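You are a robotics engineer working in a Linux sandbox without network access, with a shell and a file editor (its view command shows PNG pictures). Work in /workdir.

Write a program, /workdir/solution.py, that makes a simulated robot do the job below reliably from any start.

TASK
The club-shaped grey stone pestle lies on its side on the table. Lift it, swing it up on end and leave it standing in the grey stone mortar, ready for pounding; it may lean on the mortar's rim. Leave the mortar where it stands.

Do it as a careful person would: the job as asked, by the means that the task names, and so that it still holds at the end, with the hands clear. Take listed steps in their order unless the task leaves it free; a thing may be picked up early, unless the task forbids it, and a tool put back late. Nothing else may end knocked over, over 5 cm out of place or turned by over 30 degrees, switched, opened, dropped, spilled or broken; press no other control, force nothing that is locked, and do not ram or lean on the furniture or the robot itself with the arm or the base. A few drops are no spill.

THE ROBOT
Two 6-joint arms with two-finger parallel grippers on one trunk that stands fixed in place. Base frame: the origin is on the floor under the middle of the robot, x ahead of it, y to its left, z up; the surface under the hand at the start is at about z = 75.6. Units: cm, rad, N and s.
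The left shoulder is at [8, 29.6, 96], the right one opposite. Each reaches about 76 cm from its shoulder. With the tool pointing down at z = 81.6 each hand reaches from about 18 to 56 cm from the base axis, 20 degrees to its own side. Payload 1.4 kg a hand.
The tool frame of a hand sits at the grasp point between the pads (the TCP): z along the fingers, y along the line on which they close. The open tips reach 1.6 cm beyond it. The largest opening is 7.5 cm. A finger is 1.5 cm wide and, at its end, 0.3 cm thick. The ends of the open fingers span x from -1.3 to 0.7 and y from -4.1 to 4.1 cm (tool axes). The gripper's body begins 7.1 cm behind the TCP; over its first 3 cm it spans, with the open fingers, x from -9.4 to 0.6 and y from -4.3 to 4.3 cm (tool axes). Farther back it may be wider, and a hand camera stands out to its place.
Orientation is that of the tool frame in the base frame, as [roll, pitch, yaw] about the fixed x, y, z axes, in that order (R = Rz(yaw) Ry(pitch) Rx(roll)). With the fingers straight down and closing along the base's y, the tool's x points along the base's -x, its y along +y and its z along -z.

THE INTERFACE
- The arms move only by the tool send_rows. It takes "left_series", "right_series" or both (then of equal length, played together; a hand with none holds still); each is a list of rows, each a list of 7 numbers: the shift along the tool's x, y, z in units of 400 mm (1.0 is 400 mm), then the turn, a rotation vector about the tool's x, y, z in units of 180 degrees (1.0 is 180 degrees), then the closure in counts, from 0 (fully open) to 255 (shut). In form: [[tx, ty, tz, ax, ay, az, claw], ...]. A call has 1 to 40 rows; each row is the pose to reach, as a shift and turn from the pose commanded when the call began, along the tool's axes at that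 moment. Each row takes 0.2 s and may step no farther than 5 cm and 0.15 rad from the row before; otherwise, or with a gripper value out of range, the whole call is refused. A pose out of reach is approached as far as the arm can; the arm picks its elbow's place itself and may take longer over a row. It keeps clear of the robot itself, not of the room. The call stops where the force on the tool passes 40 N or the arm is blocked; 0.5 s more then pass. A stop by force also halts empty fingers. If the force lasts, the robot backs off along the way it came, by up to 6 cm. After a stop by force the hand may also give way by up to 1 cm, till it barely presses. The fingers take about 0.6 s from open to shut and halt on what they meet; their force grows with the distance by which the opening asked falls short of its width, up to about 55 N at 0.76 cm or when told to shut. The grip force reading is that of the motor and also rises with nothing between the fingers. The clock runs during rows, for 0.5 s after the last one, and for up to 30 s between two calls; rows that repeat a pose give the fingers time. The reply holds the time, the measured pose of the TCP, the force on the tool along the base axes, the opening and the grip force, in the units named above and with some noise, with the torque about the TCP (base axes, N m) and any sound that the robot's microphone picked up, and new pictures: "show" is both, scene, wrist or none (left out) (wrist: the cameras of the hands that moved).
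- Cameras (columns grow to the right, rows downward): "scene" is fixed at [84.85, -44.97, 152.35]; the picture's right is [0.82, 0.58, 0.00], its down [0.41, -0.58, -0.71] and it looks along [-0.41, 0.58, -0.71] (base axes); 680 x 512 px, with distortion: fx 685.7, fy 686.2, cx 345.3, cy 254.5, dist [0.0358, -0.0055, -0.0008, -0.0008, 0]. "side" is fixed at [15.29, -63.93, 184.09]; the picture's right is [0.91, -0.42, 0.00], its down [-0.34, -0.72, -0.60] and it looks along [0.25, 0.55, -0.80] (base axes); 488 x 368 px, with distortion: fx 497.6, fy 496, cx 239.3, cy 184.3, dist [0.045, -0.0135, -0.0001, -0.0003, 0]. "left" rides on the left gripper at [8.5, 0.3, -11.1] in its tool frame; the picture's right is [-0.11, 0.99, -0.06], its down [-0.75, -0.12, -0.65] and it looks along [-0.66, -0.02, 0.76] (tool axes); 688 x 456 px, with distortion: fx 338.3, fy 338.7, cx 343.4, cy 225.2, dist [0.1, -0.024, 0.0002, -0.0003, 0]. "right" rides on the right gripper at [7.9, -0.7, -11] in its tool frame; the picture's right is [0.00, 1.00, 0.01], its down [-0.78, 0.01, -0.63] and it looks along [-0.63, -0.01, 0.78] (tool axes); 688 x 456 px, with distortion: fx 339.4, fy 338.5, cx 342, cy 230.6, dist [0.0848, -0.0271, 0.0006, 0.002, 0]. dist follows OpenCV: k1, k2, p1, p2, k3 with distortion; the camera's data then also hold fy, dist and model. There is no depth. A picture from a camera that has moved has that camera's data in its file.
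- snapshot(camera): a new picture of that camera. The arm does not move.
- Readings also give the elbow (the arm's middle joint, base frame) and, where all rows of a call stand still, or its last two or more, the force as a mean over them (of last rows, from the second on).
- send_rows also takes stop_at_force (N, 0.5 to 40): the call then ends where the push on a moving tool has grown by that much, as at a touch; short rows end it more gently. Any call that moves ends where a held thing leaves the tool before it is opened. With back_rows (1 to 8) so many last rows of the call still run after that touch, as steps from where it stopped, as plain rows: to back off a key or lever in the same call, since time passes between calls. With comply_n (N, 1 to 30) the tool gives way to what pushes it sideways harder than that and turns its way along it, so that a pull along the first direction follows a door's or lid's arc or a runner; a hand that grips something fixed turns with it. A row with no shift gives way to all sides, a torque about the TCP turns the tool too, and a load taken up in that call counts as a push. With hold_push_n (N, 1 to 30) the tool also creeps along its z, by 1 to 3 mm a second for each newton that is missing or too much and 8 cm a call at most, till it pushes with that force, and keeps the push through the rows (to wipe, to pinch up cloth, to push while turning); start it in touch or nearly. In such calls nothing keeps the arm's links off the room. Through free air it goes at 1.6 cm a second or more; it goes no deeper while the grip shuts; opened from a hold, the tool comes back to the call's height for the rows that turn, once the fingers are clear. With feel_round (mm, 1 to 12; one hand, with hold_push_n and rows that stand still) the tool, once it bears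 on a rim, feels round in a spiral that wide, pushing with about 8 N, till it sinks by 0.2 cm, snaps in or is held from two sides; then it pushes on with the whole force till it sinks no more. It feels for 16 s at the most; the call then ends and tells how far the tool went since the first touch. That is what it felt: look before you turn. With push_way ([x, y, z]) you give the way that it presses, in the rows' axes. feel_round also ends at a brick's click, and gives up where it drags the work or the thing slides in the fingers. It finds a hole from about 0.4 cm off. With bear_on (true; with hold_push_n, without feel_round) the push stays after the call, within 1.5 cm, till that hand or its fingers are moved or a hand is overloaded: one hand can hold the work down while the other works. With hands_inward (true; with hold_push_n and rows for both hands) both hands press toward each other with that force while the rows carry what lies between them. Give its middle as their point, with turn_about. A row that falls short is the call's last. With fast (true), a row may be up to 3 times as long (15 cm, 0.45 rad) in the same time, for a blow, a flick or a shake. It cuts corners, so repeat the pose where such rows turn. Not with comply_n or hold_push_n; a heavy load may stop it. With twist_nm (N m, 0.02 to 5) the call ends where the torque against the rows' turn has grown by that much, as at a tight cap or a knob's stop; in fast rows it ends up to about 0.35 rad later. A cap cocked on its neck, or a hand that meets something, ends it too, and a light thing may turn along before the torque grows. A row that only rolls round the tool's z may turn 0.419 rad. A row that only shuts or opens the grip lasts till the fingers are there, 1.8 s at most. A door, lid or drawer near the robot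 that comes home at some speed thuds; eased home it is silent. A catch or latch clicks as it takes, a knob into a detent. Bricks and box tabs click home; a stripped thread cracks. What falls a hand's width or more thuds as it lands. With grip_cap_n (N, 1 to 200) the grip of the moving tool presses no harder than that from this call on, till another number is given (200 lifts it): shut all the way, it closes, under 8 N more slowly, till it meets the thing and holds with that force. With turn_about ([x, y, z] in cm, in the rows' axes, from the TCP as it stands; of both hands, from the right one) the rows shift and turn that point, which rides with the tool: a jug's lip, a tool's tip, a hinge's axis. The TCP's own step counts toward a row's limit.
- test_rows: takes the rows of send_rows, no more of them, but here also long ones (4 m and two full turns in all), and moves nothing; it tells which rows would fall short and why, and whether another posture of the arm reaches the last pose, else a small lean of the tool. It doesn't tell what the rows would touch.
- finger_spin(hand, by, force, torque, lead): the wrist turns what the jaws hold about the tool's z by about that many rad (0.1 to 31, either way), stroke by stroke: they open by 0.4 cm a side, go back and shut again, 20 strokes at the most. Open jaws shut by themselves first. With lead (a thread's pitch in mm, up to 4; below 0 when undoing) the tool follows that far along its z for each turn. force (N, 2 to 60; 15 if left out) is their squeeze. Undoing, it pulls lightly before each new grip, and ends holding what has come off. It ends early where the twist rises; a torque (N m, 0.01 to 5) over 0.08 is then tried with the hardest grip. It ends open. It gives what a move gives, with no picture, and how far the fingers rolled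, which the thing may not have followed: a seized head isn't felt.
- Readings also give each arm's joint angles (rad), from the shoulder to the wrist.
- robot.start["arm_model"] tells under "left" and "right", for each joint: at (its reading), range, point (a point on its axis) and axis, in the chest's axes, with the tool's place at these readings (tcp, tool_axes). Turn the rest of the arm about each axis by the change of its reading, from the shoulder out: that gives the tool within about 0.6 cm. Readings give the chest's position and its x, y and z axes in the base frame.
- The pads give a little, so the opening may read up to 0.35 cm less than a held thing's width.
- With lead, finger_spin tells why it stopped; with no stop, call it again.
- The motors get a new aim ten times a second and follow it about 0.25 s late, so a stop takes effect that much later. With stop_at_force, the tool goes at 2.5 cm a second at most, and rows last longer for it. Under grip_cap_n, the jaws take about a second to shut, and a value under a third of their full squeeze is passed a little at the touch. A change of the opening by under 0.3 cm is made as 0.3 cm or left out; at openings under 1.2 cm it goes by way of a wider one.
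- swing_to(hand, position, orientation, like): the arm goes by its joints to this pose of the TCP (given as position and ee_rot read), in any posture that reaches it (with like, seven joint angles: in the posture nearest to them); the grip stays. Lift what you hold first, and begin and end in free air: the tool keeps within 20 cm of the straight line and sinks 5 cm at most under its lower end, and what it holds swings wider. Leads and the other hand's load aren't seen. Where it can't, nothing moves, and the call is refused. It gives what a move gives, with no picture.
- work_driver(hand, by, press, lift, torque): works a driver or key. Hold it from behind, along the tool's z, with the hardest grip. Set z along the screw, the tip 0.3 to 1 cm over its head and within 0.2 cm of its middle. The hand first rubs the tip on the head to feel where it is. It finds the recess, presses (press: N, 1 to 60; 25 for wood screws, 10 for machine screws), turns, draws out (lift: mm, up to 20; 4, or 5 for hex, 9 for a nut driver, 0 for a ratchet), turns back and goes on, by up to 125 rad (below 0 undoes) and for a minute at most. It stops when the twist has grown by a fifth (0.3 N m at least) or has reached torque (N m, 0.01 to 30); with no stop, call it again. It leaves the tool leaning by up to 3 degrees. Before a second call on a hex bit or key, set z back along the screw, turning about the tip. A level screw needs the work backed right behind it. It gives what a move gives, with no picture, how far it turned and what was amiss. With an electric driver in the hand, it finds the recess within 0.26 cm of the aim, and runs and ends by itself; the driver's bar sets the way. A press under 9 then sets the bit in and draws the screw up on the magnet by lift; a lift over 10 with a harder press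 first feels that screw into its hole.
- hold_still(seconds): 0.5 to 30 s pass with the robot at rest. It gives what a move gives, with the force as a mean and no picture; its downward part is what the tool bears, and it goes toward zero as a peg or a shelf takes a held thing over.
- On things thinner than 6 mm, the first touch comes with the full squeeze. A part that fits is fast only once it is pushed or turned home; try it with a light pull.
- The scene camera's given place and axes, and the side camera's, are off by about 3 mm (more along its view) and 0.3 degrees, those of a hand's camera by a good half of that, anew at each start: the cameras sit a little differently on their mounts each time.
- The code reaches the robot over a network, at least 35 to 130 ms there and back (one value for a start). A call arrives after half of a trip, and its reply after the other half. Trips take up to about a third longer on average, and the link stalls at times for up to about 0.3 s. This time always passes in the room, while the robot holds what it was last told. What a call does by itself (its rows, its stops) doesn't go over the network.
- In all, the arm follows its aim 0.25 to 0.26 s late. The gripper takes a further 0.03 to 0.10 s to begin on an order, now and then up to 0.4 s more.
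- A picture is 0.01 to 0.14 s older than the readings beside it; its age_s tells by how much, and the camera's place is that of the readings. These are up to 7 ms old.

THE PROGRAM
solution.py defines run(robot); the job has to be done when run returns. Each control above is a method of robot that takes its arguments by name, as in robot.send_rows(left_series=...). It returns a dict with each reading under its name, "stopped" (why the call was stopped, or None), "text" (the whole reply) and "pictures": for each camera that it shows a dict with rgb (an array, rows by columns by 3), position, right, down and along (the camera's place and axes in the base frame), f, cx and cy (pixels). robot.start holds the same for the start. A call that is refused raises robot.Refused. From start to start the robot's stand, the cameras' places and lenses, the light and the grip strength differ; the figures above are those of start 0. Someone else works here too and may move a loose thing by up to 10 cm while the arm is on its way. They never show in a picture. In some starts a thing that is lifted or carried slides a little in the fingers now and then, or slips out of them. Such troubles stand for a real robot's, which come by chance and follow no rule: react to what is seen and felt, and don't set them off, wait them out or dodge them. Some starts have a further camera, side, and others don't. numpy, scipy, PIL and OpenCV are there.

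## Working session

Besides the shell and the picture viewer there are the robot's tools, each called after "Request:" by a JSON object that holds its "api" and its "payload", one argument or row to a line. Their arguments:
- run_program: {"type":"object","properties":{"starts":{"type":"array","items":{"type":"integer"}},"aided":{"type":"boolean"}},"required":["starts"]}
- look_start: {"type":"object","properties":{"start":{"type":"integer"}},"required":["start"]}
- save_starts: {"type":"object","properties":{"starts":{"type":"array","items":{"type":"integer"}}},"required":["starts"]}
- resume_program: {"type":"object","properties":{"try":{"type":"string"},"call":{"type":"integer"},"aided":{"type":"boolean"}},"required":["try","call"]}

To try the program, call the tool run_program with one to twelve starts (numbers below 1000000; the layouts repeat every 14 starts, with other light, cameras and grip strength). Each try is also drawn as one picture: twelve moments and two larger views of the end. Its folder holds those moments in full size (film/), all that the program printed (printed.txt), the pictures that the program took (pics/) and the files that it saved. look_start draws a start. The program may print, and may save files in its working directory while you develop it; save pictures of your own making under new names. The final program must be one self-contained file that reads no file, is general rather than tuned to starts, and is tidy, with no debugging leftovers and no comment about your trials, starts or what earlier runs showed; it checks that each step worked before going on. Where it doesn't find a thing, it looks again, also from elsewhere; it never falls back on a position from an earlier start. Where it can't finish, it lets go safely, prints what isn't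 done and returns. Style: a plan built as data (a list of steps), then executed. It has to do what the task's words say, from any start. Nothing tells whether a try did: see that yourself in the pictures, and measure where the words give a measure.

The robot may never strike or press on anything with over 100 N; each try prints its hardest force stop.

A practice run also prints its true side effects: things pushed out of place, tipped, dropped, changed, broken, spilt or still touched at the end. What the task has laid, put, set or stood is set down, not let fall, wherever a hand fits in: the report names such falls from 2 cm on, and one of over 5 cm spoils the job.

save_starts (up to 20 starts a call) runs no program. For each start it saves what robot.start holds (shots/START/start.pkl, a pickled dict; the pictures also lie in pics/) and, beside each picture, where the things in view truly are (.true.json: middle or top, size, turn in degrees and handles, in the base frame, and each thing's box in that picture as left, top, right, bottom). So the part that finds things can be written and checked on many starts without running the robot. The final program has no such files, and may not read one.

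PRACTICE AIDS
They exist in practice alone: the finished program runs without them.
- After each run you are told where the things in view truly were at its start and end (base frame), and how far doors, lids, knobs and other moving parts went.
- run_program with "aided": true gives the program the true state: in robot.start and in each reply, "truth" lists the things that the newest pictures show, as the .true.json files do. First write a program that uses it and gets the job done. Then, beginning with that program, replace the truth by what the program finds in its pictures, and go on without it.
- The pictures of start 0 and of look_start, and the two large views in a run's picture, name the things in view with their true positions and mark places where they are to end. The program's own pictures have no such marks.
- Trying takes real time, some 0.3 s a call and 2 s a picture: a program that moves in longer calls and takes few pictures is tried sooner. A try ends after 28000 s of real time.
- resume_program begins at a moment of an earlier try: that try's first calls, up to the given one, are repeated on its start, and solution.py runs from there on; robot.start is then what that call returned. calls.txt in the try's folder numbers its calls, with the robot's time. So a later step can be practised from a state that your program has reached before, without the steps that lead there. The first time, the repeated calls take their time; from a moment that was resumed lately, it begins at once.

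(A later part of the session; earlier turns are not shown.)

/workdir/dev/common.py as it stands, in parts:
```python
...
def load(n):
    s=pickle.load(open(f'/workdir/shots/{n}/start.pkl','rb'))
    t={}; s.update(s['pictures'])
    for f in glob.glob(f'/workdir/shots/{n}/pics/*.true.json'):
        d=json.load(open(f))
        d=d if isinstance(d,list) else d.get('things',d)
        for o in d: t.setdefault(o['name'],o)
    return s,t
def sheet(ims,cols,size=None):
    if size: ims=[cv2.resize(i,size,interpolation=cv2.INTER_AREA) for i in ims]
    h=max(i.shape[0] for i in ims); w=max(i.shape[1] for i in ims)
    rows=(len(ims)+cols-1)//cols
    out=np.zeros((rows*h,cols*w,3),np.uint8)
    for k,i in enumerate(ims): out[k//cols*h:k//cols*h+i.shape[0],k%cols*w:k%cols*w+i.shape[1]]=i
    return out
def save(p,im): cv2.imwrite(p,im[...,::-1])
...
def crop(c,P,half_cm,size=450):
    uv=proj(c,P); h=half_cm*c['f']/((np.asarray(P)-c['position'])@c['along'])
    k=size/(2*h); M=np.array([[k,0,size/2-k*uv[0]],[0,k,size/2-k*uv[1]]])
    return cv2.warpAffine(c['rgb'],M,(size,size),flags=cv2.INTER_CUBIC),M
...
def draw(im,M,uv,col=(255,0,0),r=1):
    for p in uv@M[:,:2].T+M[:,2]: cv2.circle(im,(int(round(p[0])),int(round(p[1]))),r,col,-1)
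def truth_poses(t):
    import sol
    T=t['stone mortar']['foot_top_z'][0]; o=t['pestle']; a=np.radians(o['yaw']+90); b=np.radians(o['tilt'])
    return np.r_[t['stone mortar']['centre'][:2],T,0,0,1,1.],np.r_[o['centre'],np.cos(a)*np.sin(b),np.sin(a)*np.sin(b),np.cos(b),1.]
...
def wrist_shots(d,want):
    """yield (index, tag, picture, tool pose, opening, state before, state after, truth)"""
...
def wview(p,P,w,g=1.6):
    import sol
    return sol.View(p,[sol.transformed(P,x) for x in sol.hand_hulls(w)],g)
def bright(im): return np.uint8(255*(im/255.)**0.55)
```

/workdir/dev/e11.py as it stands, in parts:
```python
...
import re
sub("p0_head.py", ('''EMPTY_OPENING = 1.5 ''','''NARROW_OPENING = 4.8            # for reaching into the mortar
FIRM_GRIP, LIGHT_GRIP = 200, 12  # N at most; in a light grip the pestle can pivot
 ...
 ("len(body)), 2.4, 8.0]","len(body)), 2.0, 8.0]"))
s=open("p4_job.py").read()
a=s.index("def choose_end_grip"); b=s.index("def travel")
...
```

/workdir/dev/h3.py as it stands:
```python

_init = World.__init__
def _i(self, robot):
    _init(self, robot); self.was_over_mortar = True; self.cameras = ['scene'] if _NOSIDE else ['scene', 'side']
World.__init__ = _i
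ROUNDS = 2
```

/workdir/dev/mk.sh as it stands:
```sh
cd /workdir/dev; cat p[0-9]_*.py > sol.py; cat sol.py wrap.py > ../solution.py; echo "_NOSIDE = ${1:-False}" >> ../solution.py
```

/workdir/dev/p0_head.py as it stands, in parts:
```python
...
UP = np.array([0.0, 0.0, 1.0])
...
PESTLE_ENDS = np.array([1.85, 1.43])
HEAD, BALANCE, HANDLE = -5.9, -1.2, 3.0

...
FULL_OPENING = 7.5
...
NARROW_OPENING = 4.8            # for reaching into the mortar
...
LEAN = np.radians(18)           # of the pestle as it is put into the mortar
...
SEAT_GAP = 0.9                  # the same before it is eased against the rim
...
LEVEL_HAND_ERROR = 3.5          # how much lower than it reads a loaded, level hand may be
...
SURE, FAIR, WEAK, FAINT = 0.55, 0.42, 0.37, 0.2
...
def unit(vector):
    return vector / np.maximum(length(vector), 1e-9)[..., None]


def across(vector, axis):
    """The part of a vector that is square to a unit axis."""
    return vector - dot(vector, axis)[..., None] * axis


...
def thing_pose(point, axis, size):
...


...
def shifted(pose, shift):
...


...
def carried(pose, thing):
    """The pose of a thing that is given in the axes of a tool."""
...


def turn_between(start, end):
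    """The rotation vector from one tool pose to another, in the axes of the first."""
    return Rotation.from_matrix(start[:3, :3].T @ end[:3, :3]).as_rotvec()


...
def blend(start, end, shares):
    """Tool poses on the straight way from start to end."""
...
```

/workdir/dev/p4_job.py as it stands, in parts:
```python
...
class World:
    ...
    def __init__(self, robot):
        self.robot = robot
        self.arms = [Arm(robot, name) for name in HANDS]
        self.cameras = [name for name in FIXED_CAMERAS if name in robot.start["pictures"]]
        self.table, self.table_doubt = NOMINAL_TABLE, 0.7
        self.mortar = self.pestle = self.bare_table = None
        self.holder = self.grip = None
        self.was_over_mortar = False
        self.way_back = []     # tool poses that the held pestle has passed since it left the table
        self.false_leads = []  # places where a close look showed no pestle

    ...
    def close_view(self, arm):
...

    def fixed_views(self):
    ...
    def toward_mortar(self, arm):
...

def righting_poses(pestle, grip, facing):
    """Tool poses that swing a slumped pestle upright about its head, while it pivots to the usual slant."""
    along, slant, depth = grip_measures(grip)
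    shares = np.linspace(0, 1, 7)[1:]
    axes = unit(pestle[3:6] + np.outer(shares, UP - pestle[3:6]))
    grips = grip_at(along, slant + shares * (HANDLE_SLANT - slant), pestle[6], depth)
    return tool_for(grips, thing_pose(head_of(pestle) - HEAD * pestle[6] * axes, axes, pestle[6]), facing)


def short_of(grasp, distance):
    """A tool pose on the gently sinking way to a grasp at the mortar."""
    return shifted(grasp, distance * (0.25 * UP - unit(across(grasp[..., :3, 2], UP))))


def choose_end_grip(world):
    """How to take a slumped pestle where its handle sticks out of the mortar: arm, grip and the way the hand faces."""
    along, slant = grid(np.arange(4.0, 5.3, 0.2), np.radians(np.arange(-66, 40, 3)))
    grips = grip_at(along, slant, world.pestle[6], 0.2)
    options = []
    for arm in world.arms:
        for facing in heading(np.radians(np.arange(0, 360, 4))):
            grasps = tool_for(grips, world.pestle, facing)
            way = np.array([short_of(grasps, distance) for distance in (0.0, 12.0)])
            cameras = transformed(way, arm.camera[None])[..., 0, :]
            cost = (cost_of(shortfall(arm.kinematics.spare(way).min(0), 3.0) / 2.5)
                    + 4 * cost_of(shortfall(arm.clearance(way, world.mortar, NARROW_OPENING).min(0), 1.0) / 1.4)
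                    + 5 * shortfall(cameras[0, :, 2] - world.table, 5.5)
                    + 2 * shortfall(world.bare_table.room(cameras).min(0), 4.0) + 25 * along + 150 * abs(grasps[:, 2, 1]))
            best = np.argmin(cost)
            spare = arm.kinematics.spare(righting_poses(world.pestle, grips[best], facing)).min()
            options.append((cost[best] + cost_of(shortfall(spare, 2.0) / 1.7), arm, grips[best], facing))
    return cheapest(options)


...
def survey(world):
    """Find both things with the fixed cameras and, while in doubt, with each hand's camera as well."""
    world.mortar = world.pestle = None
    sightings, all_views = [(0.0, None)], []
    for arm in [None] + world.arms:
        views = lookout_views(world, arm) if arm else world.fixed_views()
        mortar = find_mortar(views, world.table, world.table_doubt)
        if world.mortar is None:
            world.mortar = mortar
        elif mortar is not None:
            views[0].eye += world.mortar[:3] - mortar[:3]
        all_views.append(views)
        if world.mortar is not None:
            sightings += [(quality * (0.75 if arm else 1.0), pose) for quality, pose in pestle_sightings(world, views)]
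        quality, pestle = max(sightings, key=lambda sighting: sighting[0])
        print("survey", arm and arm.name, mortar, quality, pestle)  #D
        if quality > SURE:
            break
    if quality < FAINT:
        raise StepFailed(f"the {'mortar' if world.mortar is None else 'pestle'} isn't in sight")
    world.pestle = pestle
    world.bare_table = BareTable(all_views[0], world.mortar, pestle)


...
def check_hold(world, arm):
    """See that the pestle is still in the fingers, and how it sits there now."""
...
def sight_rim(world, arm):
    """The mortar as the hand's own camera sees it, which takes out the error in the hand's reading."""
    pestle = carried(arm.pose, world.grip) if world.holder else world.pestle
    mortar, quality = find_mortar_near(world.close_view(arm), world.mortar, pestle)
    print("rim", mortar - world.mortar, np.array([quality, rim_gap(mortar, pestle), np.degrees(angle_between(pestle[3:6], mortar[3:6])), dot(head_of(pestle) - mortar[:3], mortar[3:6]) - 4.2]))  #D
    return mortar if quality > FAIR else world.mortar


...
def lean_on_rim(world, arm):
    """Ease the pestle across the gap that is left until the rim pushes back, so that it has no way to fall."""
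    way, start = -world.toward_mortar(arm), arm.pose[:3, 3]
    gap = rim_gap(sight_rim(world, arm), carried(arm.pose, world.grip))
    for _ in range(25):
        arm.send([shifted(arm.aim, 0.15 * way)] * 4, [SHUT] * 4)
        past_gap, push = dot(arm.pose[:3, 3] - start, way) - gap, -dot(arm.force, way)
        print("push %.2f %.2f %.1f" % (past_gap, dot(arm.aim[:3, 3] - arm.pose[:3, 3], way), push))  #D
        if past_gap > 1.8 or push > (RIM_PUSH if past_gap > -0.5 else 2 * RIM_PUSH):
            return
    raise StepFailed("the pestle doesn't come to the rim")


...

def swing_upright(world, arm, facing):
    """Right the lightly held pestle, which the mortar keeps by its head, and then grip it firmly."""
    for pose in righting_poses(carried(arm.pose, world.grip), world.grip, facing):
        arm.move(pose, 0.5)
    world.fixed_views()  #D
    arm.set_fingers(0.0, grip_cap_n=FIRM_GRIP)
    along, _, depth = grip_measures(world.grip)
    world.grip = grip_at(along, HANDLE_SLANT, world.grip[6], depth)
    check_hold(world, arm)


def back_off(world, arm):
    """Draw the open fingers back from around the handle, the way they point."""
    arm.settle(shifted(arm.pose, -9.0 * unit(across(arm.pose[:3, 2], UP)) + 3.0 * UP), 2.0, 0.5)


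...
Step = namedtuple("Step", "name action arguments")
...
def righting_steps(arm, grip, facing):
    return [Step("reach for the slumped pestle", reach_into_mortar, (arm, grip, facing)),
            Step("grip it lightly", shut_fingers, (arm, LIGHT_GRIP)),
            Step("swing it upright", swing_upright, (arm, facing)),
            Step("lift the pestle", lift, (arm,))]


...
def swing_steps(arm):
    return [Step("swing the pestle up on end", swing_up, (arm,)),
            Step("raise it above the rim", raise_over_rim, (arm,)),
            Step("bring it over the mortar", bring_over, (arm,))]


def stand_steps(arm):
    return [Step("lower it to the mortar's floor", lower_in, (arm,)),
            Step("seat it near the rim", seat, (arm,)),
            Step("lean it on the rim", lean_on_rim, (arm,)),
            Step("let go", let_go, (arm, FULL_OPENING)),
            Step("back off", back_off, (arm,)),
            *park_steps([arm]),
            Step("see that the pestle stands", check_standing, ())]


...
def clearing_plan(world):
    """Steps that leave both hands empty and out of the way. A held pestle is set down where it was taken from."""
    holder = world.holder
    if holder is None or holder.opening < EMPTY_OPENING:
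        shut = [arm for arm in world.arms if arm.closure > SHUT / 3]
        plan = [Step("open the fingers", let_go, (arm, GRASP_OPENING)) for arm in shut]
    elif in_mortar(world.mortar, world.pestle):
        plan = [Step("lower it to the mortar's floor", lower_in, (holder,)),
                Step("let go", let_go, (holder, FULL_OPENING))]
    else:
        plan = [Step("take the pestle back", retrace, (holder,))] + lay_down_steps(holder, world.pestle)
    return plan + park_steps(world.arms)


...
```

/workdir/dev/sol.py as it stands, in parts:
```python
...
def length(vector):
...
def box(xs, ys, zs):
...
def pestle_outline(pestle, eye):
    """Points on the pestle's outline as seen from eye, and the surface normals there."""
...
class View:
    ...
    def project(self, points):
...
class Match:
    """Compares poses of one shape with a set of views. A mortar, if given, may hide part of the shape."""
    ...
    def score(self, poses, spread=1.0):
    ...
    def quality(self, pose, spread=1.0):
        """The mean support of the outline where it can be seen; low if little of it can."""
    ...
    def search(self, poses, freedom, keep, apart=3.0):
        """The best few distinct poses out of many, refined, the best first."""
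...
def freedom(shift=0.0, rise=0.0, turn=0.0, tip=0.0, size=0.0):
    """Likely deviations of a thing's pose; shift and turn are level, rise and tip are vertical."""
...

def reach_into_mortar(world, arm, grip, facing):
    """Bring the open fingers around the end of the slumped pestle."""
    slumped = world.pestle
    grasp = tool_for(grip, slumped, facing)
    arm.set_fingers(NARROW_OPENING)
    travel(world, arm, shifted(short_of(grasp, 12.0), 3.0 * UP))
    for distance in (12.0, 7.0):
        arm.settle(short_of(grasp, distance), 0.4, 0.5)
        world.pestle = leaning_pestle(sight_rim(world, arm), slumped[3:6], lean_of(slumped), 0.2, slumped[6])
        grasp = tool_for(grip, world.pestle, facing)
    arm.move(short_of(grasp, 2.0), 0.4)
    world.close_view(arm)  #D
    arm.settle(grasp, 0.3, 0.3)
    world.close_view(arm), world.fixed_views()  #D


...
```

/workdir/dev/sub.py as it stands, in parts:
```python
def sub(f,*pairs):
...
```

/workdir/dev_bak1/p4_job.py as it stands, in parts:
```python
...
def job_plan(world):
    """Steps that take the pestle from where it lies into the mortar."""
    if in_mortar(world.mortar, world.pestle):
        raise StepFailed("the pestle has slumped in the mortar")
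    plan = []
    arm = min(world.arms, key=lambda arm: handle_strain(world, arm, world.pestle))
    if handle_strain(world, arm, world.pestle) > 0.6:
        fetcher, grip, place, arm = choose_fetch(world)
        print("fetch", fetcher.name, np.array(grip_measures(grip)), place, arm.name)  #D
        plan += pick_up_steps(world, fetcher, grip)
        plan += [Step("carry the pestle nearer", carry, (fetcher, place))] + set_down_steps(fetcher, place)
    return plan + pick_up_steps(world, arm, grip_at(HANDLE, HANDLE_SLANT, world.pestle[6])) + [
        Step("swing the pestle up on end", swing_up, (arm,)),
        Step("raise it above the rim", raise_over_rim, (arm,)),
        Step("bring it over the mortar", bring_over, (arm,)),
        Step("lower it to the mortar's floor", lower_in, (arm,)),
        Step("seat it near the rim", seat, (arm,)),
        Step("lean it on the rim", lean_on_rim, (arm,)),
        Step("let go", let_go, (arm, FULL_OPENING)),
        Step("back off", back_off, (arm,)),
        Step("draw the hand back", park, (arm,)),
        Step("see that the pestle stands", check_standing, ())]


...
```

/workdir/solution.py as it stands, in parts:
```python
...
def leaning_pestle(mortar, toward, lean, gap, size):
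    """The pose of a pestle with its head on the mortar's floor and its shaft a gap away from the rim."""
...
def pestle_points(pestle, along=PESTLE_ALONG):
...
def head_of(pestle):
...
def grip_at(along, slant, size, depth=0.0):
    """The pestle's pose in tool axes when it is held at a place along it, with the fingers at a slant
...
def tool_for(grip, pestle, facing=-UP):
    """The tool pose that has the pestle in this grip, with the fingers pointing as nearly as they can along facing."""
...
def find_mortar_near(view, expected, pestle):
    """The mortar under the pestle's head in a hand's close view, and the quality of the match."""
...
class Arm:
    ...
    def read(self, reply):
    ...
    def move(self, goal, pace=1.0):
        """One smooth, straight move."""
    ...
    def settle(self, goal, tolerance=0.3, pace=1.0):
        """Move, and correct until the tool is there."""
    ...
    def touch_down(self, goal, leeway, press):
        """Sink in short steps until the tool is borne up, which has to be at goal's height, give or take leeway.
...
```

```bash
cd /workdir/runs/023_start585230; sed 's/^ *//; s/reach_into_mortar/rim/; s/settle\/move/s/; s/  */ /g' out.txt | cut -c1-150 | head -75
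```

```text
T 1 left [[69.6, -5.5, 85.0], -122.0, 52] [67.6, -4.3, 81.3]
T 2 right [[69.6, -5.5, 85.0], -122.0, 52] [67.6, -4.3, 81.3]
draw the left hand back
draw the right hand back
find the mortar and the pestle
T 3 scene [[69.6, -5.5, 85.0], -122.0, 52] [67.6, -4.3, 81.3]
T 4 side [[69.6, -5.5, 85.0], -122.0, 52] [67.6, -4.3, 81.3]
survey None [68.07 -4.26 76.98 0. 0. 1. 1. ] 0.4562198986408342 [70.06 -5.46 84.88 0.66 -0.44 0.61 0.99]
. 5 survey/lookout_views/travel/s 164.9 l [33.79, 24.18, 107.84] lead [ 0.21 -0.18 0.16] F [-3.6, 0.7, -4.7] 7.5 
T 6 left [[69.6, -5.5, 85.0], -122.0, 52] [67.6, -4.3, 81.3]
. 7 survey/lookout_views/park/travel/s 167.9 l [22.05, 31.41, 95.25] lead [ 0.16 -0.08 -0.1 ] F [2.4, -0.3, 2.2] 7.5 
survey left [70.82 -7.09 76. 0. 0. 1. 1.06] 0.6507055595173913 [70.34 -5.7 85.43 0.62 -0.38 0.69 1. ]
end grip right [4. 0.42 0.2 ] [ 0.96 -0.28 0. ] [70.34 -5.7 85.43 0.62 -0.38 0.69 1. ]
reach for the slumped pestle
. 8 rim/set_fingers 173.5 r [22.34, -31.28, 94.96] lead [-0.01 -0.02 0. ] F [-0.8, 0.3, -0.3] 4.81 
. 9 rim/travel/s 179.2 r [60.66, -5.24, 94.41] lead [ 0.2 0.18 -0.07] F [-7.7, -5.1, 1.0] 4.81 
. 10 rim/s 181.0 r [61.19, -4.85, 92.11] lead [-0.13 -0.01 -0.84] F [-1.0, 0.2, 2.3] 4.81 
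. 11 rim/s 182.2 r [60.82, -5.05, 91.2] lead [-0.08 0. -0.71] F [0.9, -0.9, 2.0] 4.81 
T 12 right [[69.6, -5.5, 85.0], -122.0, 52] [67.6, -4.3, 81.3]
rim [ 0.62 -0.52 1.38 -0.04 0.01 -0. 0. ] [ 0.57 -0.42 48.54 -1.13]
. 13 rim/s 184.7 r [65.63, -6.07, 91.39] lead [ 0.17 -0.01 -0.57] F [-6.2, -3.1, -0.3] 4.81 
T 14 right [[69.6, -5.5, 85.0], -122.0, 52] [67.6, -4.3, 81.3]
rim [ 1.56 -0.14 0.82 -0. -0.03 -0. 0. ] [ 0.52 1.8 43.41 0.49]
. 15 rim/move 187.7 r [72.26, -6.96, 89.73] lead [ 0.09 -0.09 -0.85] F [-12.8, -5.3, 1.1] 4.81 
T 16 right [[69.7, -5.4, 85.0], -121.0, 52] [67.6, -4.3, 81.3]
. 17 rim/s 189.6 r [74.11, -7.4, 88.59] lead [ 0.14 -0.09 -0.48] F [-9.5, -3.6, 0.6] 4.81 
. 18 rim/s 190.8 r [74.17, -7.33, 88.39] lead [ 0.12 -0.16 0.08] F [2.9, 2.2, -1.1] 4.81 
. 19 rim/s 191.9 r [74.14, -7.34, 88.32] lead [ 0.13 -0.22 0.72] F [6.9, 3.1, -1.5] 4.81 
. 20 rim/s 193.3 r [74.1, -7.46, 88.3] lead [ 0.19 -0.15 1.37] F [1.3, 1.0, -1.9] 4.81 
. 21 rim/s 194.6 r [74.08, -7.49, 88.51] lead [ 0.26 -0.06 1.82] F [2.0, -0.1, -2.4] 4.81 
. 22 rim/s 195.9 r [74.07, -7.43, 88.76] lead [ 0.34 -0.03 2.02] F [4.3, 1.9, -2.4] 4.81 
T 23 right [[69.8, -5.2, 85.0], -117.0, 52] [67.6, -4.3, 81.3]
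T 24 scene [[69.8, -5.2, 85.0], -117.0, 52] [67.6, -4.3, 81.3]
T 25 side [[69.8, -5.2, 85.0], -117.0, 52] [67.6, -4.3, 81.3]
grip it lightly
. 26 shut_fingers/set_fingers 199.2 r [74.02, -7.44, 88.86] lead [ 0.39 -0.02 1.92] F [5.5, 2.0, 0.4] 2.85 
grip [3.87 0.41 0.23 2.79] 2.85
swing it upright
. 27 swing_upright/move 200.6 r [73.39, -7.22, 89.41] lead [0.23 0.25 2.2 ] F [-5.0, -2.8, -2.8] 2.83 
. 28 swing_upright/move 202.0 r [72.49, -6.63, 90.47] lead [0.01 0.51 2.19] F [-1.0, -1.7, -2.9] 2.83 
. 29 swing_upright/move 203.3 r [71.33, -5.87, 91.52] lead [-0.13 0.66 1.75] F [9.7, 4.0, -0.8] 2.83 
. 30 swing_upright/move 204.7 r [70.21, -5.08, 92.16] lead [-0.29 0.72 1.11] F [8.8, 3.0, -0.9] 2.83 
. 31 swing_upright/move 206.1 r [69.21, -4.38, 92.48] lead [-0.59 0.76 0.38] F [-2.6, -4.5, -1.7] 2.83 
. 32 swing_upright/move 207.4 r [68.17, -3.62, 92.84] lead [-0.92 0.68 -0.66] F [10.9, 4.6, 0.6] 2.83 
T 33 scene [[67.3, -3.5, 86.9], -125.0, 14] [67.6, -4.3, 81.3]
T 34 side [[67.3, -3.5, 86.9], -125.0, 14] [67.6, -4.3, 81.3]
. 35 swing_upright/set_fingers 209.2 r [67.96, -3.6, 92.84] lead [-0.71 0.66 -0.66] F [6.3, 2.9, 1.1] 2.81 
lift the pestle
. 36 lift/s 211.0 r [66.4, -3.86, 93.25] lead [-0.38 0.17 1.98] F [4.3, 1.3, -5.1] 2.81 
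. 37 lift/s 212.6 r [65.84, -4.2, 93.88] lead [0.5 0.01 4. ] F [4.7, 3.4, -3.7] 2.81 
. 38 lift/s 214.1 r [66.33, -4.35, 94.76] lead [0.9 0.01 5.13] F [3.0, 1.6, -4.4] 2.81 
. 39 lift/s 215.5 r [66.66, -4.33, 95.49] lead [ 0.97 -0.01 5.53] F [0.0, 0.7, -6.5] 2.81 
lower it to the mortar's floor
. 40 lower_in/move 221.2 r [65.4, -5.68, 93.95] lead [0.83 0.24 5.54] F [4.2, 2.7, -4.7] 2.81 
. 41 lower_in/touch_down/move 222.6 r [65.46, -5.6, 94.76] lead [0.64 0.42 4.33] F [1.5, 1.5, -1.7] 2.81 
. 42 lower_in/touch_down/move 223.8 r [65.41, -5.61, 94.63] lead [0.69 0.43 4.06] F [-0.6, -0.1, -2.4] 2.81 
. 43 lower_in/touch_down/move 224.9 r [65.2, -5.45, 94.19] lead [0.76 0.45 4.1 ] F [-1.7, -0.8, -1.6] 2.81 
. 44 lower_in/touch_down/move 226.1 r [65.2, -5.45, 93.92] lead [0.82 0.48 3.97] F [-0.2, -1.0, -1.7] 2.81 
. 45 lower_in/touch_down/move 227.2 r [65.26, -5.41, 93.47] lead [0.83 0.46 4.02] F [0.3, -0.7, -1.8] 2.81 
. 46 lower_in/touch_down/move 228.4 r [65.32, -5.41, 93.11] lead [0.78 0.45 3.98] F [0.8, -0.1, -1.2] 2.81 
. 47 lower_in/touch_down/move 229.6 r [65.32, -5.41, 92.64] lead [0.72 0.43 4.05] F [-4.0, -1.8, 0.3] 2.81 
. 48 lower_in/touch_down/move 230.7 r [65.32, -5.45, 92.63] lead [0.67 0.46 3.66] F [1.0, 0.4, -0.8] 2.81 
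. 49 lower_in/touch_down/move 231.9 r [65.31, -5.38, 92.56] lead [0.68 0.39 3.33] F [0.0, -0.4, -1.0] 2.81 
. 50 lower_in/touch_down/move 233.2 r [65.32, -5.27, 92.55] lead [0.67 0.28 2.94] F [-4.3, -1.4, 1.0] 2.81 
. 51 lower_in/touch_down/move 234.4 r [65.31, -5.33, 92.53] lead [0.68 0.34 2.56] F [-1.4, -1.3, -0.3] 2.81 
. 52 lower_in/touch_down/move 235.5 r [65.29, -5.28, 92.51] lead [0.7 0.29 2.18] F [-4.5, -1.9, 0.1] 2.81 
. 53 lower_in/touch_down/move 236.7 r [65.29, -5.27, 92.48] lead [0.7 0.28 1.81] F [-5.6, -1.0, 0.6] 2.81 
. 54 lower_in/touch_down/move 237.8 r [65.32, -5.23, 92.47] lead [0.67 0.24 1.42] F [-7.1, -3.6, 1.9] 2.81 
. 55 lower_in/touch_down/move 239.0 r [65.45, -5.17, 92.48] lead [0.54 0.18 1.01] F [-5.2, -1.6, 0.3] 2.81 
. 56 lower_in/touch_down/relax 240.8 r [65.47, -5.27, 92.48] lead [-0.02 0.1 0. ] F [1.3, 0.2, -0.1] 2.81 
seat it near the rim
T 57 right [[67.8, -4.0, 86.9], -88.0, 15] [67.6, -4.3, 81.3]
rim [-0.11 1.74 3.99 -0.04 0.03 -0. 0. ] [ 0.29 1.43 16.98 -1.99]
. 58 seat/move 242.9 r [63.81, -5.94, 92.05] lead [-0.21 -0.07 0.43] F [8.0, 3.5, -4.2] 2.78 
. 59 seat/touch_down/move 244.0 r [63.69, -6.13, 91.94] lead [-0.29 -0.05 0.14] F [2.9, 1.6, -2.2] 2.78 
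```

```bash
cd /workdir/dev; export OMP_NUM_THREADS=1 OPENBLAS_NUM_THREADS=1
cat > lg.sh <<'EOF'
# compact log: steps, truth of the pestle, prints; $2 = 1 keeps the moves
for d in /workdir/runs/$1*; do echo "== $(basename $d)"; sed 's/^ *//; s/reach_into_mortar/rim/; s/settle\/move/s/; s/  */ /g' $d/out.txt | awk -v M=$2 '/^\. /{if(M)print; next} /^T /{k=$4$5$6$7$8$9$10; if(k!=o)print; o=k; next} /^(push|draw|mortar|hold|\[)/{next} {print}' | cut -c1-130; done
EOF
sh lg.sh 023 | tail -32
cat > pv.py <<'EOF'
from common import *; import sys
L=pickle.load(open(glob.glob(f'/workdir/runs/{sys.argv[1]}*/log.pkl')[0],'rb')); ims=[]
for i in map(int,sys.argv[2:]):
    tag,rep,st=L[i]
    for c,p in rep['pictures'].items():
        im=bright(crop(p,st['mortar'][:3]+[0,0,8],15,280)[0]) if c in('scene','side') else cv2.resize(bright(p['rgb'][::-1,::-1]),(400,265),interpolation=cv2.INTER_AREA)
        im=np.ascontiguousarray(im); cv2.putText(im,str(i),(4,16),0,0.55,(255,255,0),2); ims.append(im)
save('a.png',sheet(ims,4))
EOF
python pv.py 023 12 14 16 23 24 25 33 34
```

```text
grip it lightly
grip [3.87 0.41 0.23 2.79] 2.85
swing it upright
T 33 scene [[67.3, -3.5, 86.9], -125.0, 14] [67.6, -4.3, 81.3]
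lift the pestle
lower it to the mortar's floor
seat it near the rim
T 57 right [[67.8, -4.0, 86.9], -88.0, 15] [67.6, -4.3, 81.3]
rim [-0.11 1.74 3.99 -0.04 0.03 -0. 0. ] [ 0.29 1.43 16.98 -1.99]
lean it on the rim
T 62 right [[66.7, -4.5, 86.7], -87.0, 23] [67.6, -4.3, 81.3]
rim [ 0.9 -0.72 -0.11 -0.04 0.01 -0. 0. ] [ 0.48 1.02 16.67 1.68]
let go
back off
see that the pestle stands
T 89 scene [[64.4, -5.5, 85.8], -83.0, 42] [67.6, -4.3, 81.3]
standing [64.77 -5.48 85.8 -0.63 -0.23 0.74 0.99] 0.7185198242156086
That didn't work: the pestle doesn't stand in the mortar
find the mortar and the pestle
survey None [68.1 -4.28 77.11 0. 0. 1. 1. ] 0.7300796516192946 [64.8 -5.48 85.86 -0.63 -0.23 0.74 0.99]
end grip right [ 4. -1.15 0.2 ] [0.94 0.34 0. ] [64.8 -5.48 85.86 -0.63 -0.23 0.74 0.99]
reach for the slumped pestle
rim [-0.13 0.2 -0.45 0.07 0.06 -0. 0. ] [ 0.44 -0.44 47.15 0.67]
rim [-0.93 -0.39 -0.2 0.08 0.06 -0.01 0. ] [ 0.39 1. 42.47 -0.15]
grip it lightly
grip [ 3.98 -1.14 -0.06 2.76] 2.65
swing it upright
T 114 scene [[68.4, -3.6, 87.0], -68.0, 11] [67.6, -4.3, 81.3]
lift the pestle
That didn't work: stopped in row 2 (right hand): the held thing left the tool; the commanded pose is now the measured one
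Not done: the pestle isn't seen standing in the mortar (stopped in row 2 (right hand): the held thing left the tool; the commanded
open the fingers
```

View /workdir/dev/a.png

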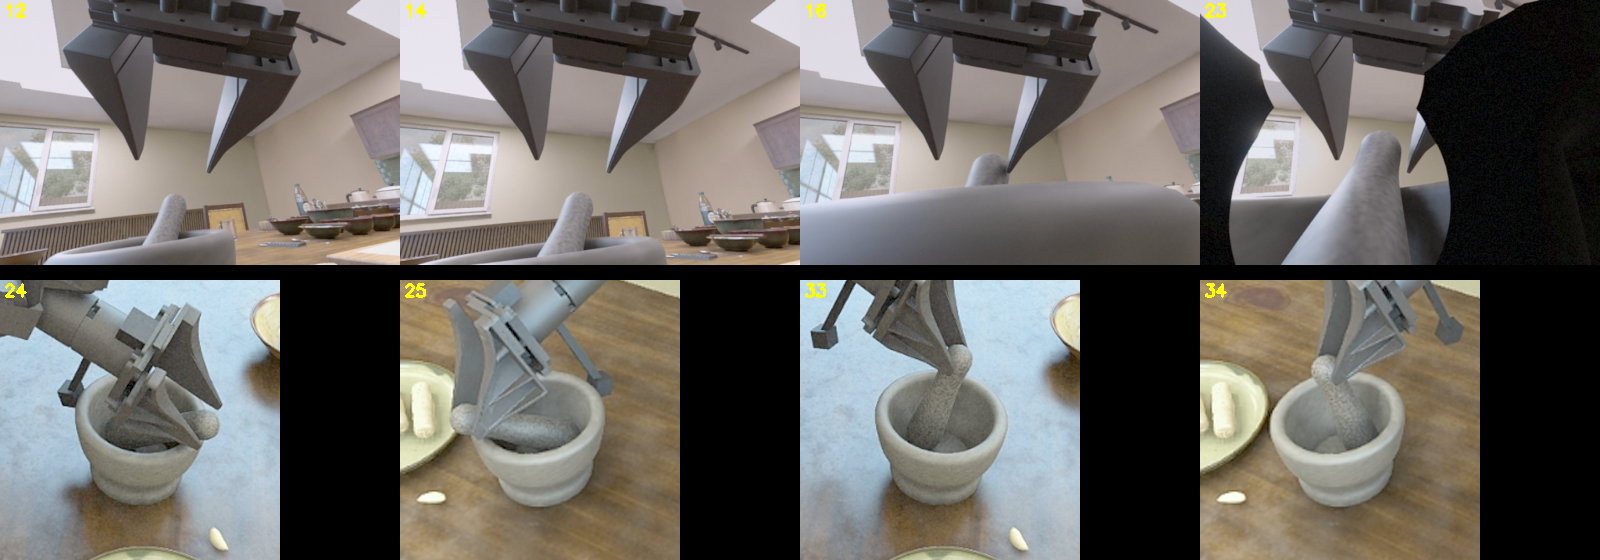

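```bash
cd /workdir/dev; export OMP_NUM_THREADS=1 OPENBLAS_NUM_THREADS=1
cat > e12.py <<'EOF'
from sub import sub
sub("p0_head.py",("HEAD, BALANCE, HANDLE = -5.9, -1.2, 3.0","HEAD, BALANCE, HANDLE, KNOB = -5.9, -1.2, 3.0, 6.0"),("200, 12 ","200, 10 "))
s=open("p4_job.py").read()
a=s.index("def righting_poses"); b=s.index("def short_of")
s=s[:a]+'''def righting_way(mortar, slumped, grasp, facing):
    """Tool poses that guide a slumped pestle by its knob, about which it pivots, until it hangs just over
    its standing place; and the grip that it has then."""
    size, shares = slumped[6], np.linspace(0, 1, 7)[1:]
    standing = leaning_pestle(mortar, -facing, LEAN, SEAT_GAP, size)
    heads = head_of(slumped) + np.outer(shares, head_of(standing) + 0.8 * UP - head_of(slumped))
    axes = unit(slumped[3:6] + np.outer(shares, standing[3:6] - slumped[3:6]))
    pestles = thing_pose(heads - HEAD * size * axes, axes, size)
    turned = blend(grasp, tool_for(grip_at(KNOB, -LEAN - np.radians(30), size), standing, facing), shares)
    unpivoted = carried(turned @ np.linalg.inv(grasp), slumped)
    way = shifted(turned, (pestle_points(pestles, KNOB) - pestle_points(unpivoted, KNOB))[:, 0])
    return way, carried(np.linalg.inv(way[-1]), pestles[-1])


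'''+s[b:]
a=s.index("def swing_upright"); b=s.index("def back_off")
s=s[:a]+'''def swing_upright(world, arm, facing):
    """Right the lightly held pestle, and let its head down beside the mortar's wall."""
    way, world.grip = righting_way(world.close_mortar, world.pestle, arm.pose, facing)
    for pose in way[:-1]:
        arm.move(pose, 0.5)
    arm.settle(way[-1], 0.4, 0.5)
    world.fixed_views()  #D
    arm.touch_down(way[-1], LEVEL_HAND_ERROR, 0.2)
    world.fixed_views()  #D
    check_hold(world, arm)


'''+s[b:]
open("p4_job.py","w").write(s)
sub("p4_job.py",
 ("righting_poses(world.pestle, grips[best], facing)","righting_way(world.mortar, world.pestle, grasps[best], facing)[0]"),
 ('''    mortar, quality = find_mortar_near(world.close_view(arm), world.mortar, pestle)
''','''    mortar, quality = find_mortar_near(world.close_view(arm), world.mortar, pestle)
    if quality > FAIR:
        world.close_mortar = mortar
'''),
 ("    return mortar if quality > FAIR else world.mortar\n","    return world.close_mortar\n"),
 ("    world.pestle = pestle\n    world.bare_table","    world.pestle, world.close_mortar = pestle, world.mortar\n    world.bare_table"),
 ("        world.mortar = mortar\n    elif match","        world.mortar = world.close_mortar = mortar\n    elif match"),
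 ("way, start = -world.toward_mortar(arm), arm.pose[:3, 3]","way, start = -facing_of(arm.pose), arm.pose[:3, 3]"),
 ("-9.0 * unit(across(arm.pose[:3, 2], UP)) + 3.0 * UP","3.0 * UP - 9.0 * facing_of(arm.pose)"),
 ("unit(across(grasp[..., :3, 2], UP))","facing_of(grasp)"),
 ('''            Step("swing it upright", swing_upright, (arm, facing)),
            Step("lift the pestle", lift, (arm,))]''','''            Step("swing it upright", swing_upright, (arm, facing))]'''),
 ('''            Step("bring it over the mortar", bring_over, (arm,))]''','''            Step("bring it over the mortar", bring_over, (arm,)),
            Step("lower it to the mortar's floor", lower_in, (arm,)),
            Step("seat it near the rim", seat, (arm,))]'''),
 ('''    return [Step("lower it to the mortar's floor", lower_in, (arm,)),
            Step("seat it near the rim", seat, (arm,)),
            Step("lean it''','''    return [Step("lean it'''),
 ('''[Step("lower it to the mortar's floor", lower_in, (holder,)),
                Step("let go", let_go, (holder, FULL_OPENING))]''','''[Step("let go", let_go, (holder, NARROW_OPENING)), Step("back off", back_off, (holder,))]'''),
 ('''        self.holder = self.grip = None
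        self.was''','''        self.close_mortar = None  # the mortar as the hand that works at it sees it
        self.holder = self.grip = None
        self.was'''))
import glob
f=[f for f in glob.glob("p[0-9]_*.py") if "def turn_between" in open(f).read()][0]
sub(f,("def turn_between",'''def facing_of(pose):
    """The level direction in which a tool's fingers point."""
    return unit(across(pose[..., :3, 2], UP))


def turn_between'''))
EOF
python e12.py; sh mk.sh; cat h3.py >> ../solution.py;  python t14.py q 2 10
```

```text
2 bad []
10 bad []
```

Request:
{"api": "resume_program", "payload": {
  "try": "022_start585230",
  "call": 93,
  "aided": true
}}

```text
start 585230: the program ran to its end; ended at 319 s after 98 calls; force stops 0; side effects: none; picture: runs/024_start585230/film.png
truly, at the start (base frame, cm): pestle middle [65.1, 12.3, 78.6], turned -85.0 degrees; stone mortar middle [67.6, -4.3, 81.3], turned -67.0 degrees; spring roll middle [69.1, -21.9, 78.7], turned -129.0 degrees; spring roll middle [70.7, -25.3, 78.7], turned -122.0 degrees; dinner plate middle [72.6, -25.2, 78.0], turned -124.0 degrees; spring roll middle [74.1, -25.7, 78.7], turned -125.0 degrees; spring roll middle [76.1, -28.4, 78.7], turned -118.0 degrees; garlic clove middle [77.2, -11.9, 77.4], turned -54.0 degrees
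truly, at the end (base frame, cm): pestle middle [63.6, -3.5, 86.5], turned -91.0 degrees; stone mortar middle [67.6, -4.3, 81.3], turned -67.0 degrees
```

```bash
cd /workdir/dev; sh lg.sh 024 1 | sed -n '/^grip it/,$p' | head -60
```

```text
grip it lightly
. 23 shut_fingers/set_fingers 195.4 r [72.79, -7.19, 89.8] lead [ 0.04 -0.15 -0.89] F [-3.9, -0.8, 2.3] 2.14 
grip [4.07 0.42 0.08 2.79] 2.14
swing it upright
. 24 swing_upright/move 197.7 r [71.54, -6.64, 89.5] lead [-0.16 -0.22 0.78] F [-1.2, 0.1, 0.4] 0.0 stopped in row 5 (right hand):
That didn't work: stopped in row 5 (right hand): the held thing left the tool; the commanded pose is now the measured one
open the fingers
. 25 let_go/set_fingers 199.3 r [71.54, -6.64, 89.51] lead [ 0. 0. -0.01] F [-0.8, 0.9, -0.4] 0.0 
. 26 let_go/set_fingers 200.8 r [71.55, -6.66, 89.52] lead [-0.01 0.02 -0.02] F [1.0, 1.1, 0.1] 0.39 
. 27 let_go/set_fingers 203.4 r [71.55, -6.66, 89.52] lead [-0.01 0.02 -0.02] F [0.5, 0.4, -0.7] 5.98 
. 28 park/travel/s 209.9 r [22.25, -31.49, 95.05] lead [-0.26 0.02 -0.08] F [-1.3, 0.4, -0.5] 5.98 
find the mortar and the pestle
T 29 scene [[70.0, -4.9, 85.0], -115.0, 52] [67.6, -4.3, 81.3]
survey None [68.1 -4.27 77.11 0. 0. 1. 1. ] 0.45169536011897227 [70.46 -4.83 84.99 0.73 -0.3 0.61 0.99]
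. 31 survey/lookout_views/travel/s 220.0 l [34.03, 24.11, 108.72] lead [ 0.12 -0.08 0.17] F [-4.6, 1.5, -5.8] 7.5 
. 33 survey/lookout_views/park/travel/s 223.1 l [22.04, 31.29, 95.24] lead [ 0.08 0.14 -0.08] F [-0.3, -0.4, 0.6] 7.5 
survey left [69.9 -6.31 76.99 0. 0. 1. 1.04] 0.7137143262384957 [70.58 -4.88 85.35 0.68 -0.23 0.69 1. ]
end grip right [4. 0.52 0.2 ] [ 0.98 -0.21 0. ] [70.58 -4.88 85.35 0.68 -0.23 0.69 1. ]
reach for the slumped pestle
. 34 rim/set_fingers 229.4 r [22.13, -31.55, 95.08] lead [-0.14 0.08 -0.11] F [0.5, 0.7, -0.4] 4.78 
. 35 rim/travel/s 235.3 r [61.08, -3.88, 94.37] lead [ 0.13 0.23 -0.23] F [-3.5, -3.1, 0.3] 4.78 
. 36 rim/s 237.1 r [61.6, -3.48, 91.97] lead [-0.13 -0.03 -0.96] F [0.4, 0.9, 2.6] 4.78 
. 37 rim/s 238.3 r [61.33, -3.68, 91.14] lead [-0.11 -0.08 -0.85] F [-5.6, -4.5, 1.9] 4.78 
rim [ 2.7 0.62 -0.87 0.02 -0. -0. 0. ] [ 0.72 1.26 45.3 0.76]
. 39 rim/s 241.3 r [68.8, -4.23, 88.86] lead [ 0.13 -0.1 -0.65] F [-9.8, -5.4, 1.5] 4.78 
rim [ 0.02 -0.45 -0.65 0.02 -0. -0. 0. ] [ 0.57 -1.43 46.18 -0.17]
. 41 rim/move 243.7 r [71.38, -6.27, 88.14] lead [ 0.06 -0.01 -0.77] F [-4.5, -1.5, 1.9] 4.78 
. 43 rim/s 245.5 r [73.26, -6.41, 87.44] lead [ 0.08 -0.13 -0.69] F [-7.9, -4.0, 1.4] 4.78 
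grip it lightly
. 47 shut_fingers/set_fingers 249.0 r [73.3, -6.57, 87.42] lead [ 0.04 0.03 -0.67] F [-8.0, -2.9, 1.2] 2.81 
grip [3.96 0.52 0.12 2.78] 2.81
swing it upright
. 48 swing_upright/move 250.6 r [72.55, -6.62, 87.96] lead [-0.62 0.41 0.3 ] F [12.1, 3.8, -2.9] 2.81 
. 49 swing_upright/move 252.3 r [70.04, -5.53, 90.25] lead [-0.63 0.18 0.4 ] F [1.8, 0.3, -1.9] 2.76 
. 50 swing_upright/move 253.9 r [67.66, -5.0, 91.16] lead [-0.46 0.01 0.67] F [8.1, 4.0, -0.8] 2.76 
. 51 swing_upright/move 255.4 r [65.33, -4.4, 91.63] lead [-0.3 -0.11 1.07] F [6.8, 4.2, -1.1] 2.76 
. 52 swing_upright/move 257.0 r [63.06, -3.88, 91.6] lead [-0.04 -0.13 1.64] F [3.8, 1.9, -2.9] 2.76 
. 53 swing_upright/s 258.4 r [61.38, -3.46, 91.27] lead [ 0.07 -0.05 2.33] F [3.5, 0.8, -3.8] 2.71 
. 54 swing_upright/s 259.6 r [61.15, -3.59, 91.25] lead [0.41 0.17 3.05] F [8.2, 5.1, -3.7] 2.71 
. 55 swing_upright/s 261.3 r [61.09, -3.61, 91.34] lead [0.81 0.4 3.67] F [-0.2, -1.8, -5.8] 2.71 
. 56 swing_upright/s 262.4 r [61.15, -3.57, 91.43] lead [1.15 0.6 4.21] F [-3.5, -3.0, -5.5] 2.69 
. 57 swing_upright/s 263.6 r [61.43, -3.42, 91.83] lead [1.22 0.64 4.35] F [-5.3, -3.7, -5.6] 2.69 
T 58 scene [[64.0, -3.7, 87.4], -116.0, 13] [67.6, -4.3, 81.3]
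. 60 swing_upright/touch_down/move 265.1 r [61.46, -3.37, 91.88] lead [1.25 0.63 3.9 ] F [-0.6, -2.1, -4.3] 2.69 
. 61 swing_upright/touch_down/move 266.3 r [61.74, -3.24, 92.08] lead [0.97 0.5 3.3 ] F [3.5, 1.1, -2.6] 2.69 
. 62 swing_upright/touch_down/move 267.4 r [61.73, -3.23, 92.05] lead [0.98 0.49 2.93] F [-2.6, -2.1, -4.1] 2.69 
. 63 swing_upright/touch_down/move 268.6 r [61.72, -3.25, 92.3] lead [0.99 0.51 2.28] F [3.3, 1.5, -2.9] 2.69 
. 64 swing_upright/touch_down/move 269.8 r [61.75, -3.23, 92.19] lead [0.96 0.49 1.99] F [-3.2, -3.0, -2.4] 2.69 
. 65 swing_upright/touch_down/move 270.9 r [61.75, -3.23, 91.85] lead [0.96 0.49 1.93] F [-6.2, -4.8, -3.9] 2.69 
. 66 swing_upright/touch_down/move 272.3 r [61.67, -3.25, 91.34] lead [0.78 0.37 2.04] F [3.2, 1.9, -1.5] 2.69 
. 67 swing_upright/touch_down/move 273.4 r [61.76, -3.33, 91.31] lead [0.51 0.32 1.67] F [6.1, 4.3, -0.2] 2.69 
. 68 swing_upright/touch_down/move 274.8 r [61.81, -3.39, 91.31] lead [0.46 0.38 1.27] F [9.4, 6.9, -0.2] 2.69 
. 69 swing_upright/touch_down/move 275.9 r [61.82, -3.48, 91.23] lead [0.45 0.47 0.95] F [-4.5, -2.3, -2.4] 2.69 
. 70 swing_upright/touch_down/move 277.1 r [61.79, -3.48, 91.2] lead [0.48 0.47 0.58] F [-6.4, -4.3, -2.1] 2.69 
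. 71 swing_upright/touch_down/move 278.2 r [61.8, -3.52, 91.2] lead [0.47 0.51 0.18] F [-1.5, -0.7, 0.6] 2.69 
. 72 swing_upright/touch_down/move 279.5 r [61.85, -3.49, 91.17] lead [ 0.42 0.48 -0.19] F [-10.3, -8.5, -1.7] 2.69 
. 73 swing_upright/touch_down/move 280.7 r [61.84, -3.44, 91.18] lead [ 0.43 0.43 -0.6 ] F [-5.2, -3.1, 1.7] 2.69 
. 74 swing_upright/touch_down/relax 282.2 r [61.85, -3.52, 91.27] lead [-0.01 0.08 -0.09] F [5.1, 4.6, -0.1] 2.69 
T 75 scene [[64.3, -3.5, 87.0], -116.0, 13] [67.6, -4.3, 81.3]
lean it on the rim
```

```bash
cd /workdir/dev; export OMP_NUM_THREADS=1 OPENBLAS_NUM_THREADS=1
cat > t15.py <<'EOF'
from common import *; from sol import *; import sys,time
np.set_printoptions(precision=2,suppress=True,linewidth=200)
def handle_outline(pestle, eye):
    points, normals = pestle_outline(pestle, eye)
    keep=np.r_[10:14,24:28,35:42]
    return points[...,keep,:],normals[...,keep,:]
def find_knob(view, expected):
    match=Match(handle_outline,[view]); shifts=np.arange(-2.4,2.5,0.3)
    poses=thing_pose(expected[:3]+box(shifts,shifts,shifts),expected[3:6],expected[6])
    found=match.search(poses,freedom(0.3,0.3),12,0.6)
    pose=max(found,key=lambda p:match.score(p)-0.02*length(p[:3]-expected[:3])**2)
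    return pose,match.quality(pose)
ims=[]
for r in sys.argv[1:]:
  for d in sorted(glob.glob(f'/workdir/runs/{r}*')):
    for i,tag,pic,P,w,st,st2,T in wrist_shots(os.path.basename(d),'reach_into'):
        m,p=truth_poses(T); v=wview(pic,P,w); t0=time.time(); q,ql=find_knob(v,p); f=facing_of(P); e=q[:3]-p[:3]
        print(r,i,'dist %.0f'%length(pestle_points(p,KNOB)[0]-v.eye),np.array([e@f,e@np.cross(UP,f),e[2]]),'q %.2f %.1fs'%(ql,time.time()-t0))
        im,M=crop(pic,pestle_points(q,4.5)[0],5,160); im=bright(im); draw(im,M,v.project(handle_outline(q,v.eye)[0])); ims.append(im[::-1,::-1])
save('a.png',sheet(ims,8))
EOF
python t15.py 023 024
```

```text
023 12 dist 27 [-0.34  0.28 -0.95] q 0.80 0.3s
023 14 dist 22 [ 0.08 -0.17 -0.75] q 0.83 0.2s
023 16 dist 16 [ 0.91 -0.45 -0.42] q 0.57 0.3s
023 23 dist 14 [ 0.46 -0.32 -0.37] q 0.82 0.2s
023 97 dist 32 [-0.66  1.27 -0.12] q 0.44 0.2s
023 100 dist 26 [-0.6   0.35  0.6 ] q 0.42 0.2s
023 102 dist 22 [-0.22 -0.02  2.07] q 0.25 0.3s
023 104 dist 20 [-0.11 -0.13  2.1 ] q 0.27 0.2s
024 12 dist 27 [-0.05  0.23 -0.91] q 0.82 0.2s
024 15 dist 21 [ 0.36 -0.24 -0.66] q 0.79 0.2s
024 17 dist 17 [ 0.52 -0.36 -0.48] q 0.71 0.2s
024 20 dist 15 [ 0.03 -0.69  1.36] q 0.19 0.2s
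024 38 dist 27 [ 0.21  0.51 -0.98] q 0.75 0.2s
024 40 dist 20 [ 0.81 -0.41 -0.54] q 0.20 0.2s
024 42 dist 17 [-1.29  0.7   2.37] q 0.07 0.3s
024 44 dist 16 [-0.21 -0.1   0.96] q 0.08 0.2s
```

View /workdir/dev/a.png

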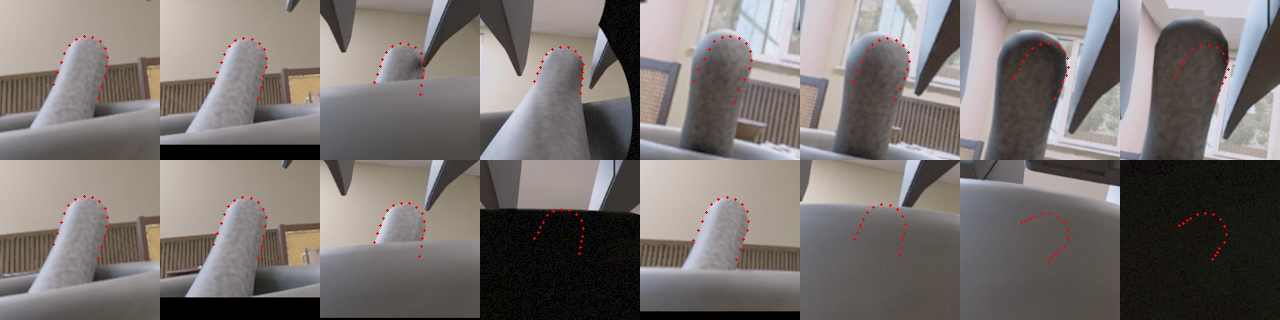

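```bash
cd /workdir/dev; export OMP_NUM_THREADS=1 OPENBLAS_NUM_THREADS=1
sed -i 's/m,p=truth_poses(T);/m,p=truth_poses(T); p[3:5]=unit(p[:2]-m[:2])*length(p[3:5]);/' t15.py
grep -l "slumped" ../runs/0[01]*/out.txt | cut -d/ -f3 | tr '\n' ' '; python t15.py 023 $(grep -l "slumped" ../runs/01[789]*/out.txt | cut -d/ -f3 | head -4) | tail -n +5 | head -40
```

```text
008_start11 008_start2 008_start4 008_start6 008_start7 012_start2 016_start11 016_start14 016_start15 016_start2 016_start7 017_start0 017_start10 017_start3 018_start0 018_start11 018_start13 023 97 dist 24 [ 0.55  0.34 -0.63] q 0.59 0.2s
023 100 dist 18 [ 0.35 -0.16 -0.56] q 0.58 0.2s
023 102 dist 15 [ 0.44 -0.39 -0.3 ] q 0.68 0.2s
023 104 dist 13 [ 0.22 -0.47 -0.54] q 0.74 0.2s
017_start0 110 dist 19 [-0.37  0.58  0.97] q 0.58 0.2s
017_start0 113 dist 15 [-0.22  0.57  0.93] q 0.54 0.2s
017_start0 141 dist 18 [0.67 0.93 1.63] q 0.69 0.2s
017_start0 143 dist 14 [0.97 1.15 1.63] q 0.58 0.3s
017_start10 200 dist 19 [-0.04  0.66  1.71] q 0.70 0.3s
017_start10 202 dist 18 [-0.27  0.76  1.69] q 0.77 0.2s
017_start10 266 dist 19 [-0.08  0.08  1.84] q 0.53 0.2s
017_start10 269 dist 15 [-0.5  -0.3   1.35] q 0.47 0.2s
017_start10 298 dist 20 [-1.29  0.44  1.41] q 0.62 0.2s
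017_start10 300 dist 15 [-1.27  0.33  1.24] q 0.61 0.2s
017_start10 313 dist 19 [-0.54 -0.16  1.54] q 0.57 0.2s
017_start10 315 dist 16 [-0.52  0.1   1.69] q 0.61 0.2s
017_start10 333 dist 19 [-0.64 -0.23  1.58] q 0.71 0.2s
017_start10 335 dist 15 [-0.76 -0.23  1.34] q 0.71 0.3s
017_start3 117 dist 19 [ 1.27  0.04 -0.71] q 0.68 0.2s
017_start3 119 dist 15 [ 0.94  0.27 -0.4 ] q 0.73 0.2s
018_start0 137 dist 19 [-0.73  0.35  0.74] q 0.62 0.3s
018_start0 139 dist 14 [-0.33  0.24  0.81] q 0.57 0.2s
```

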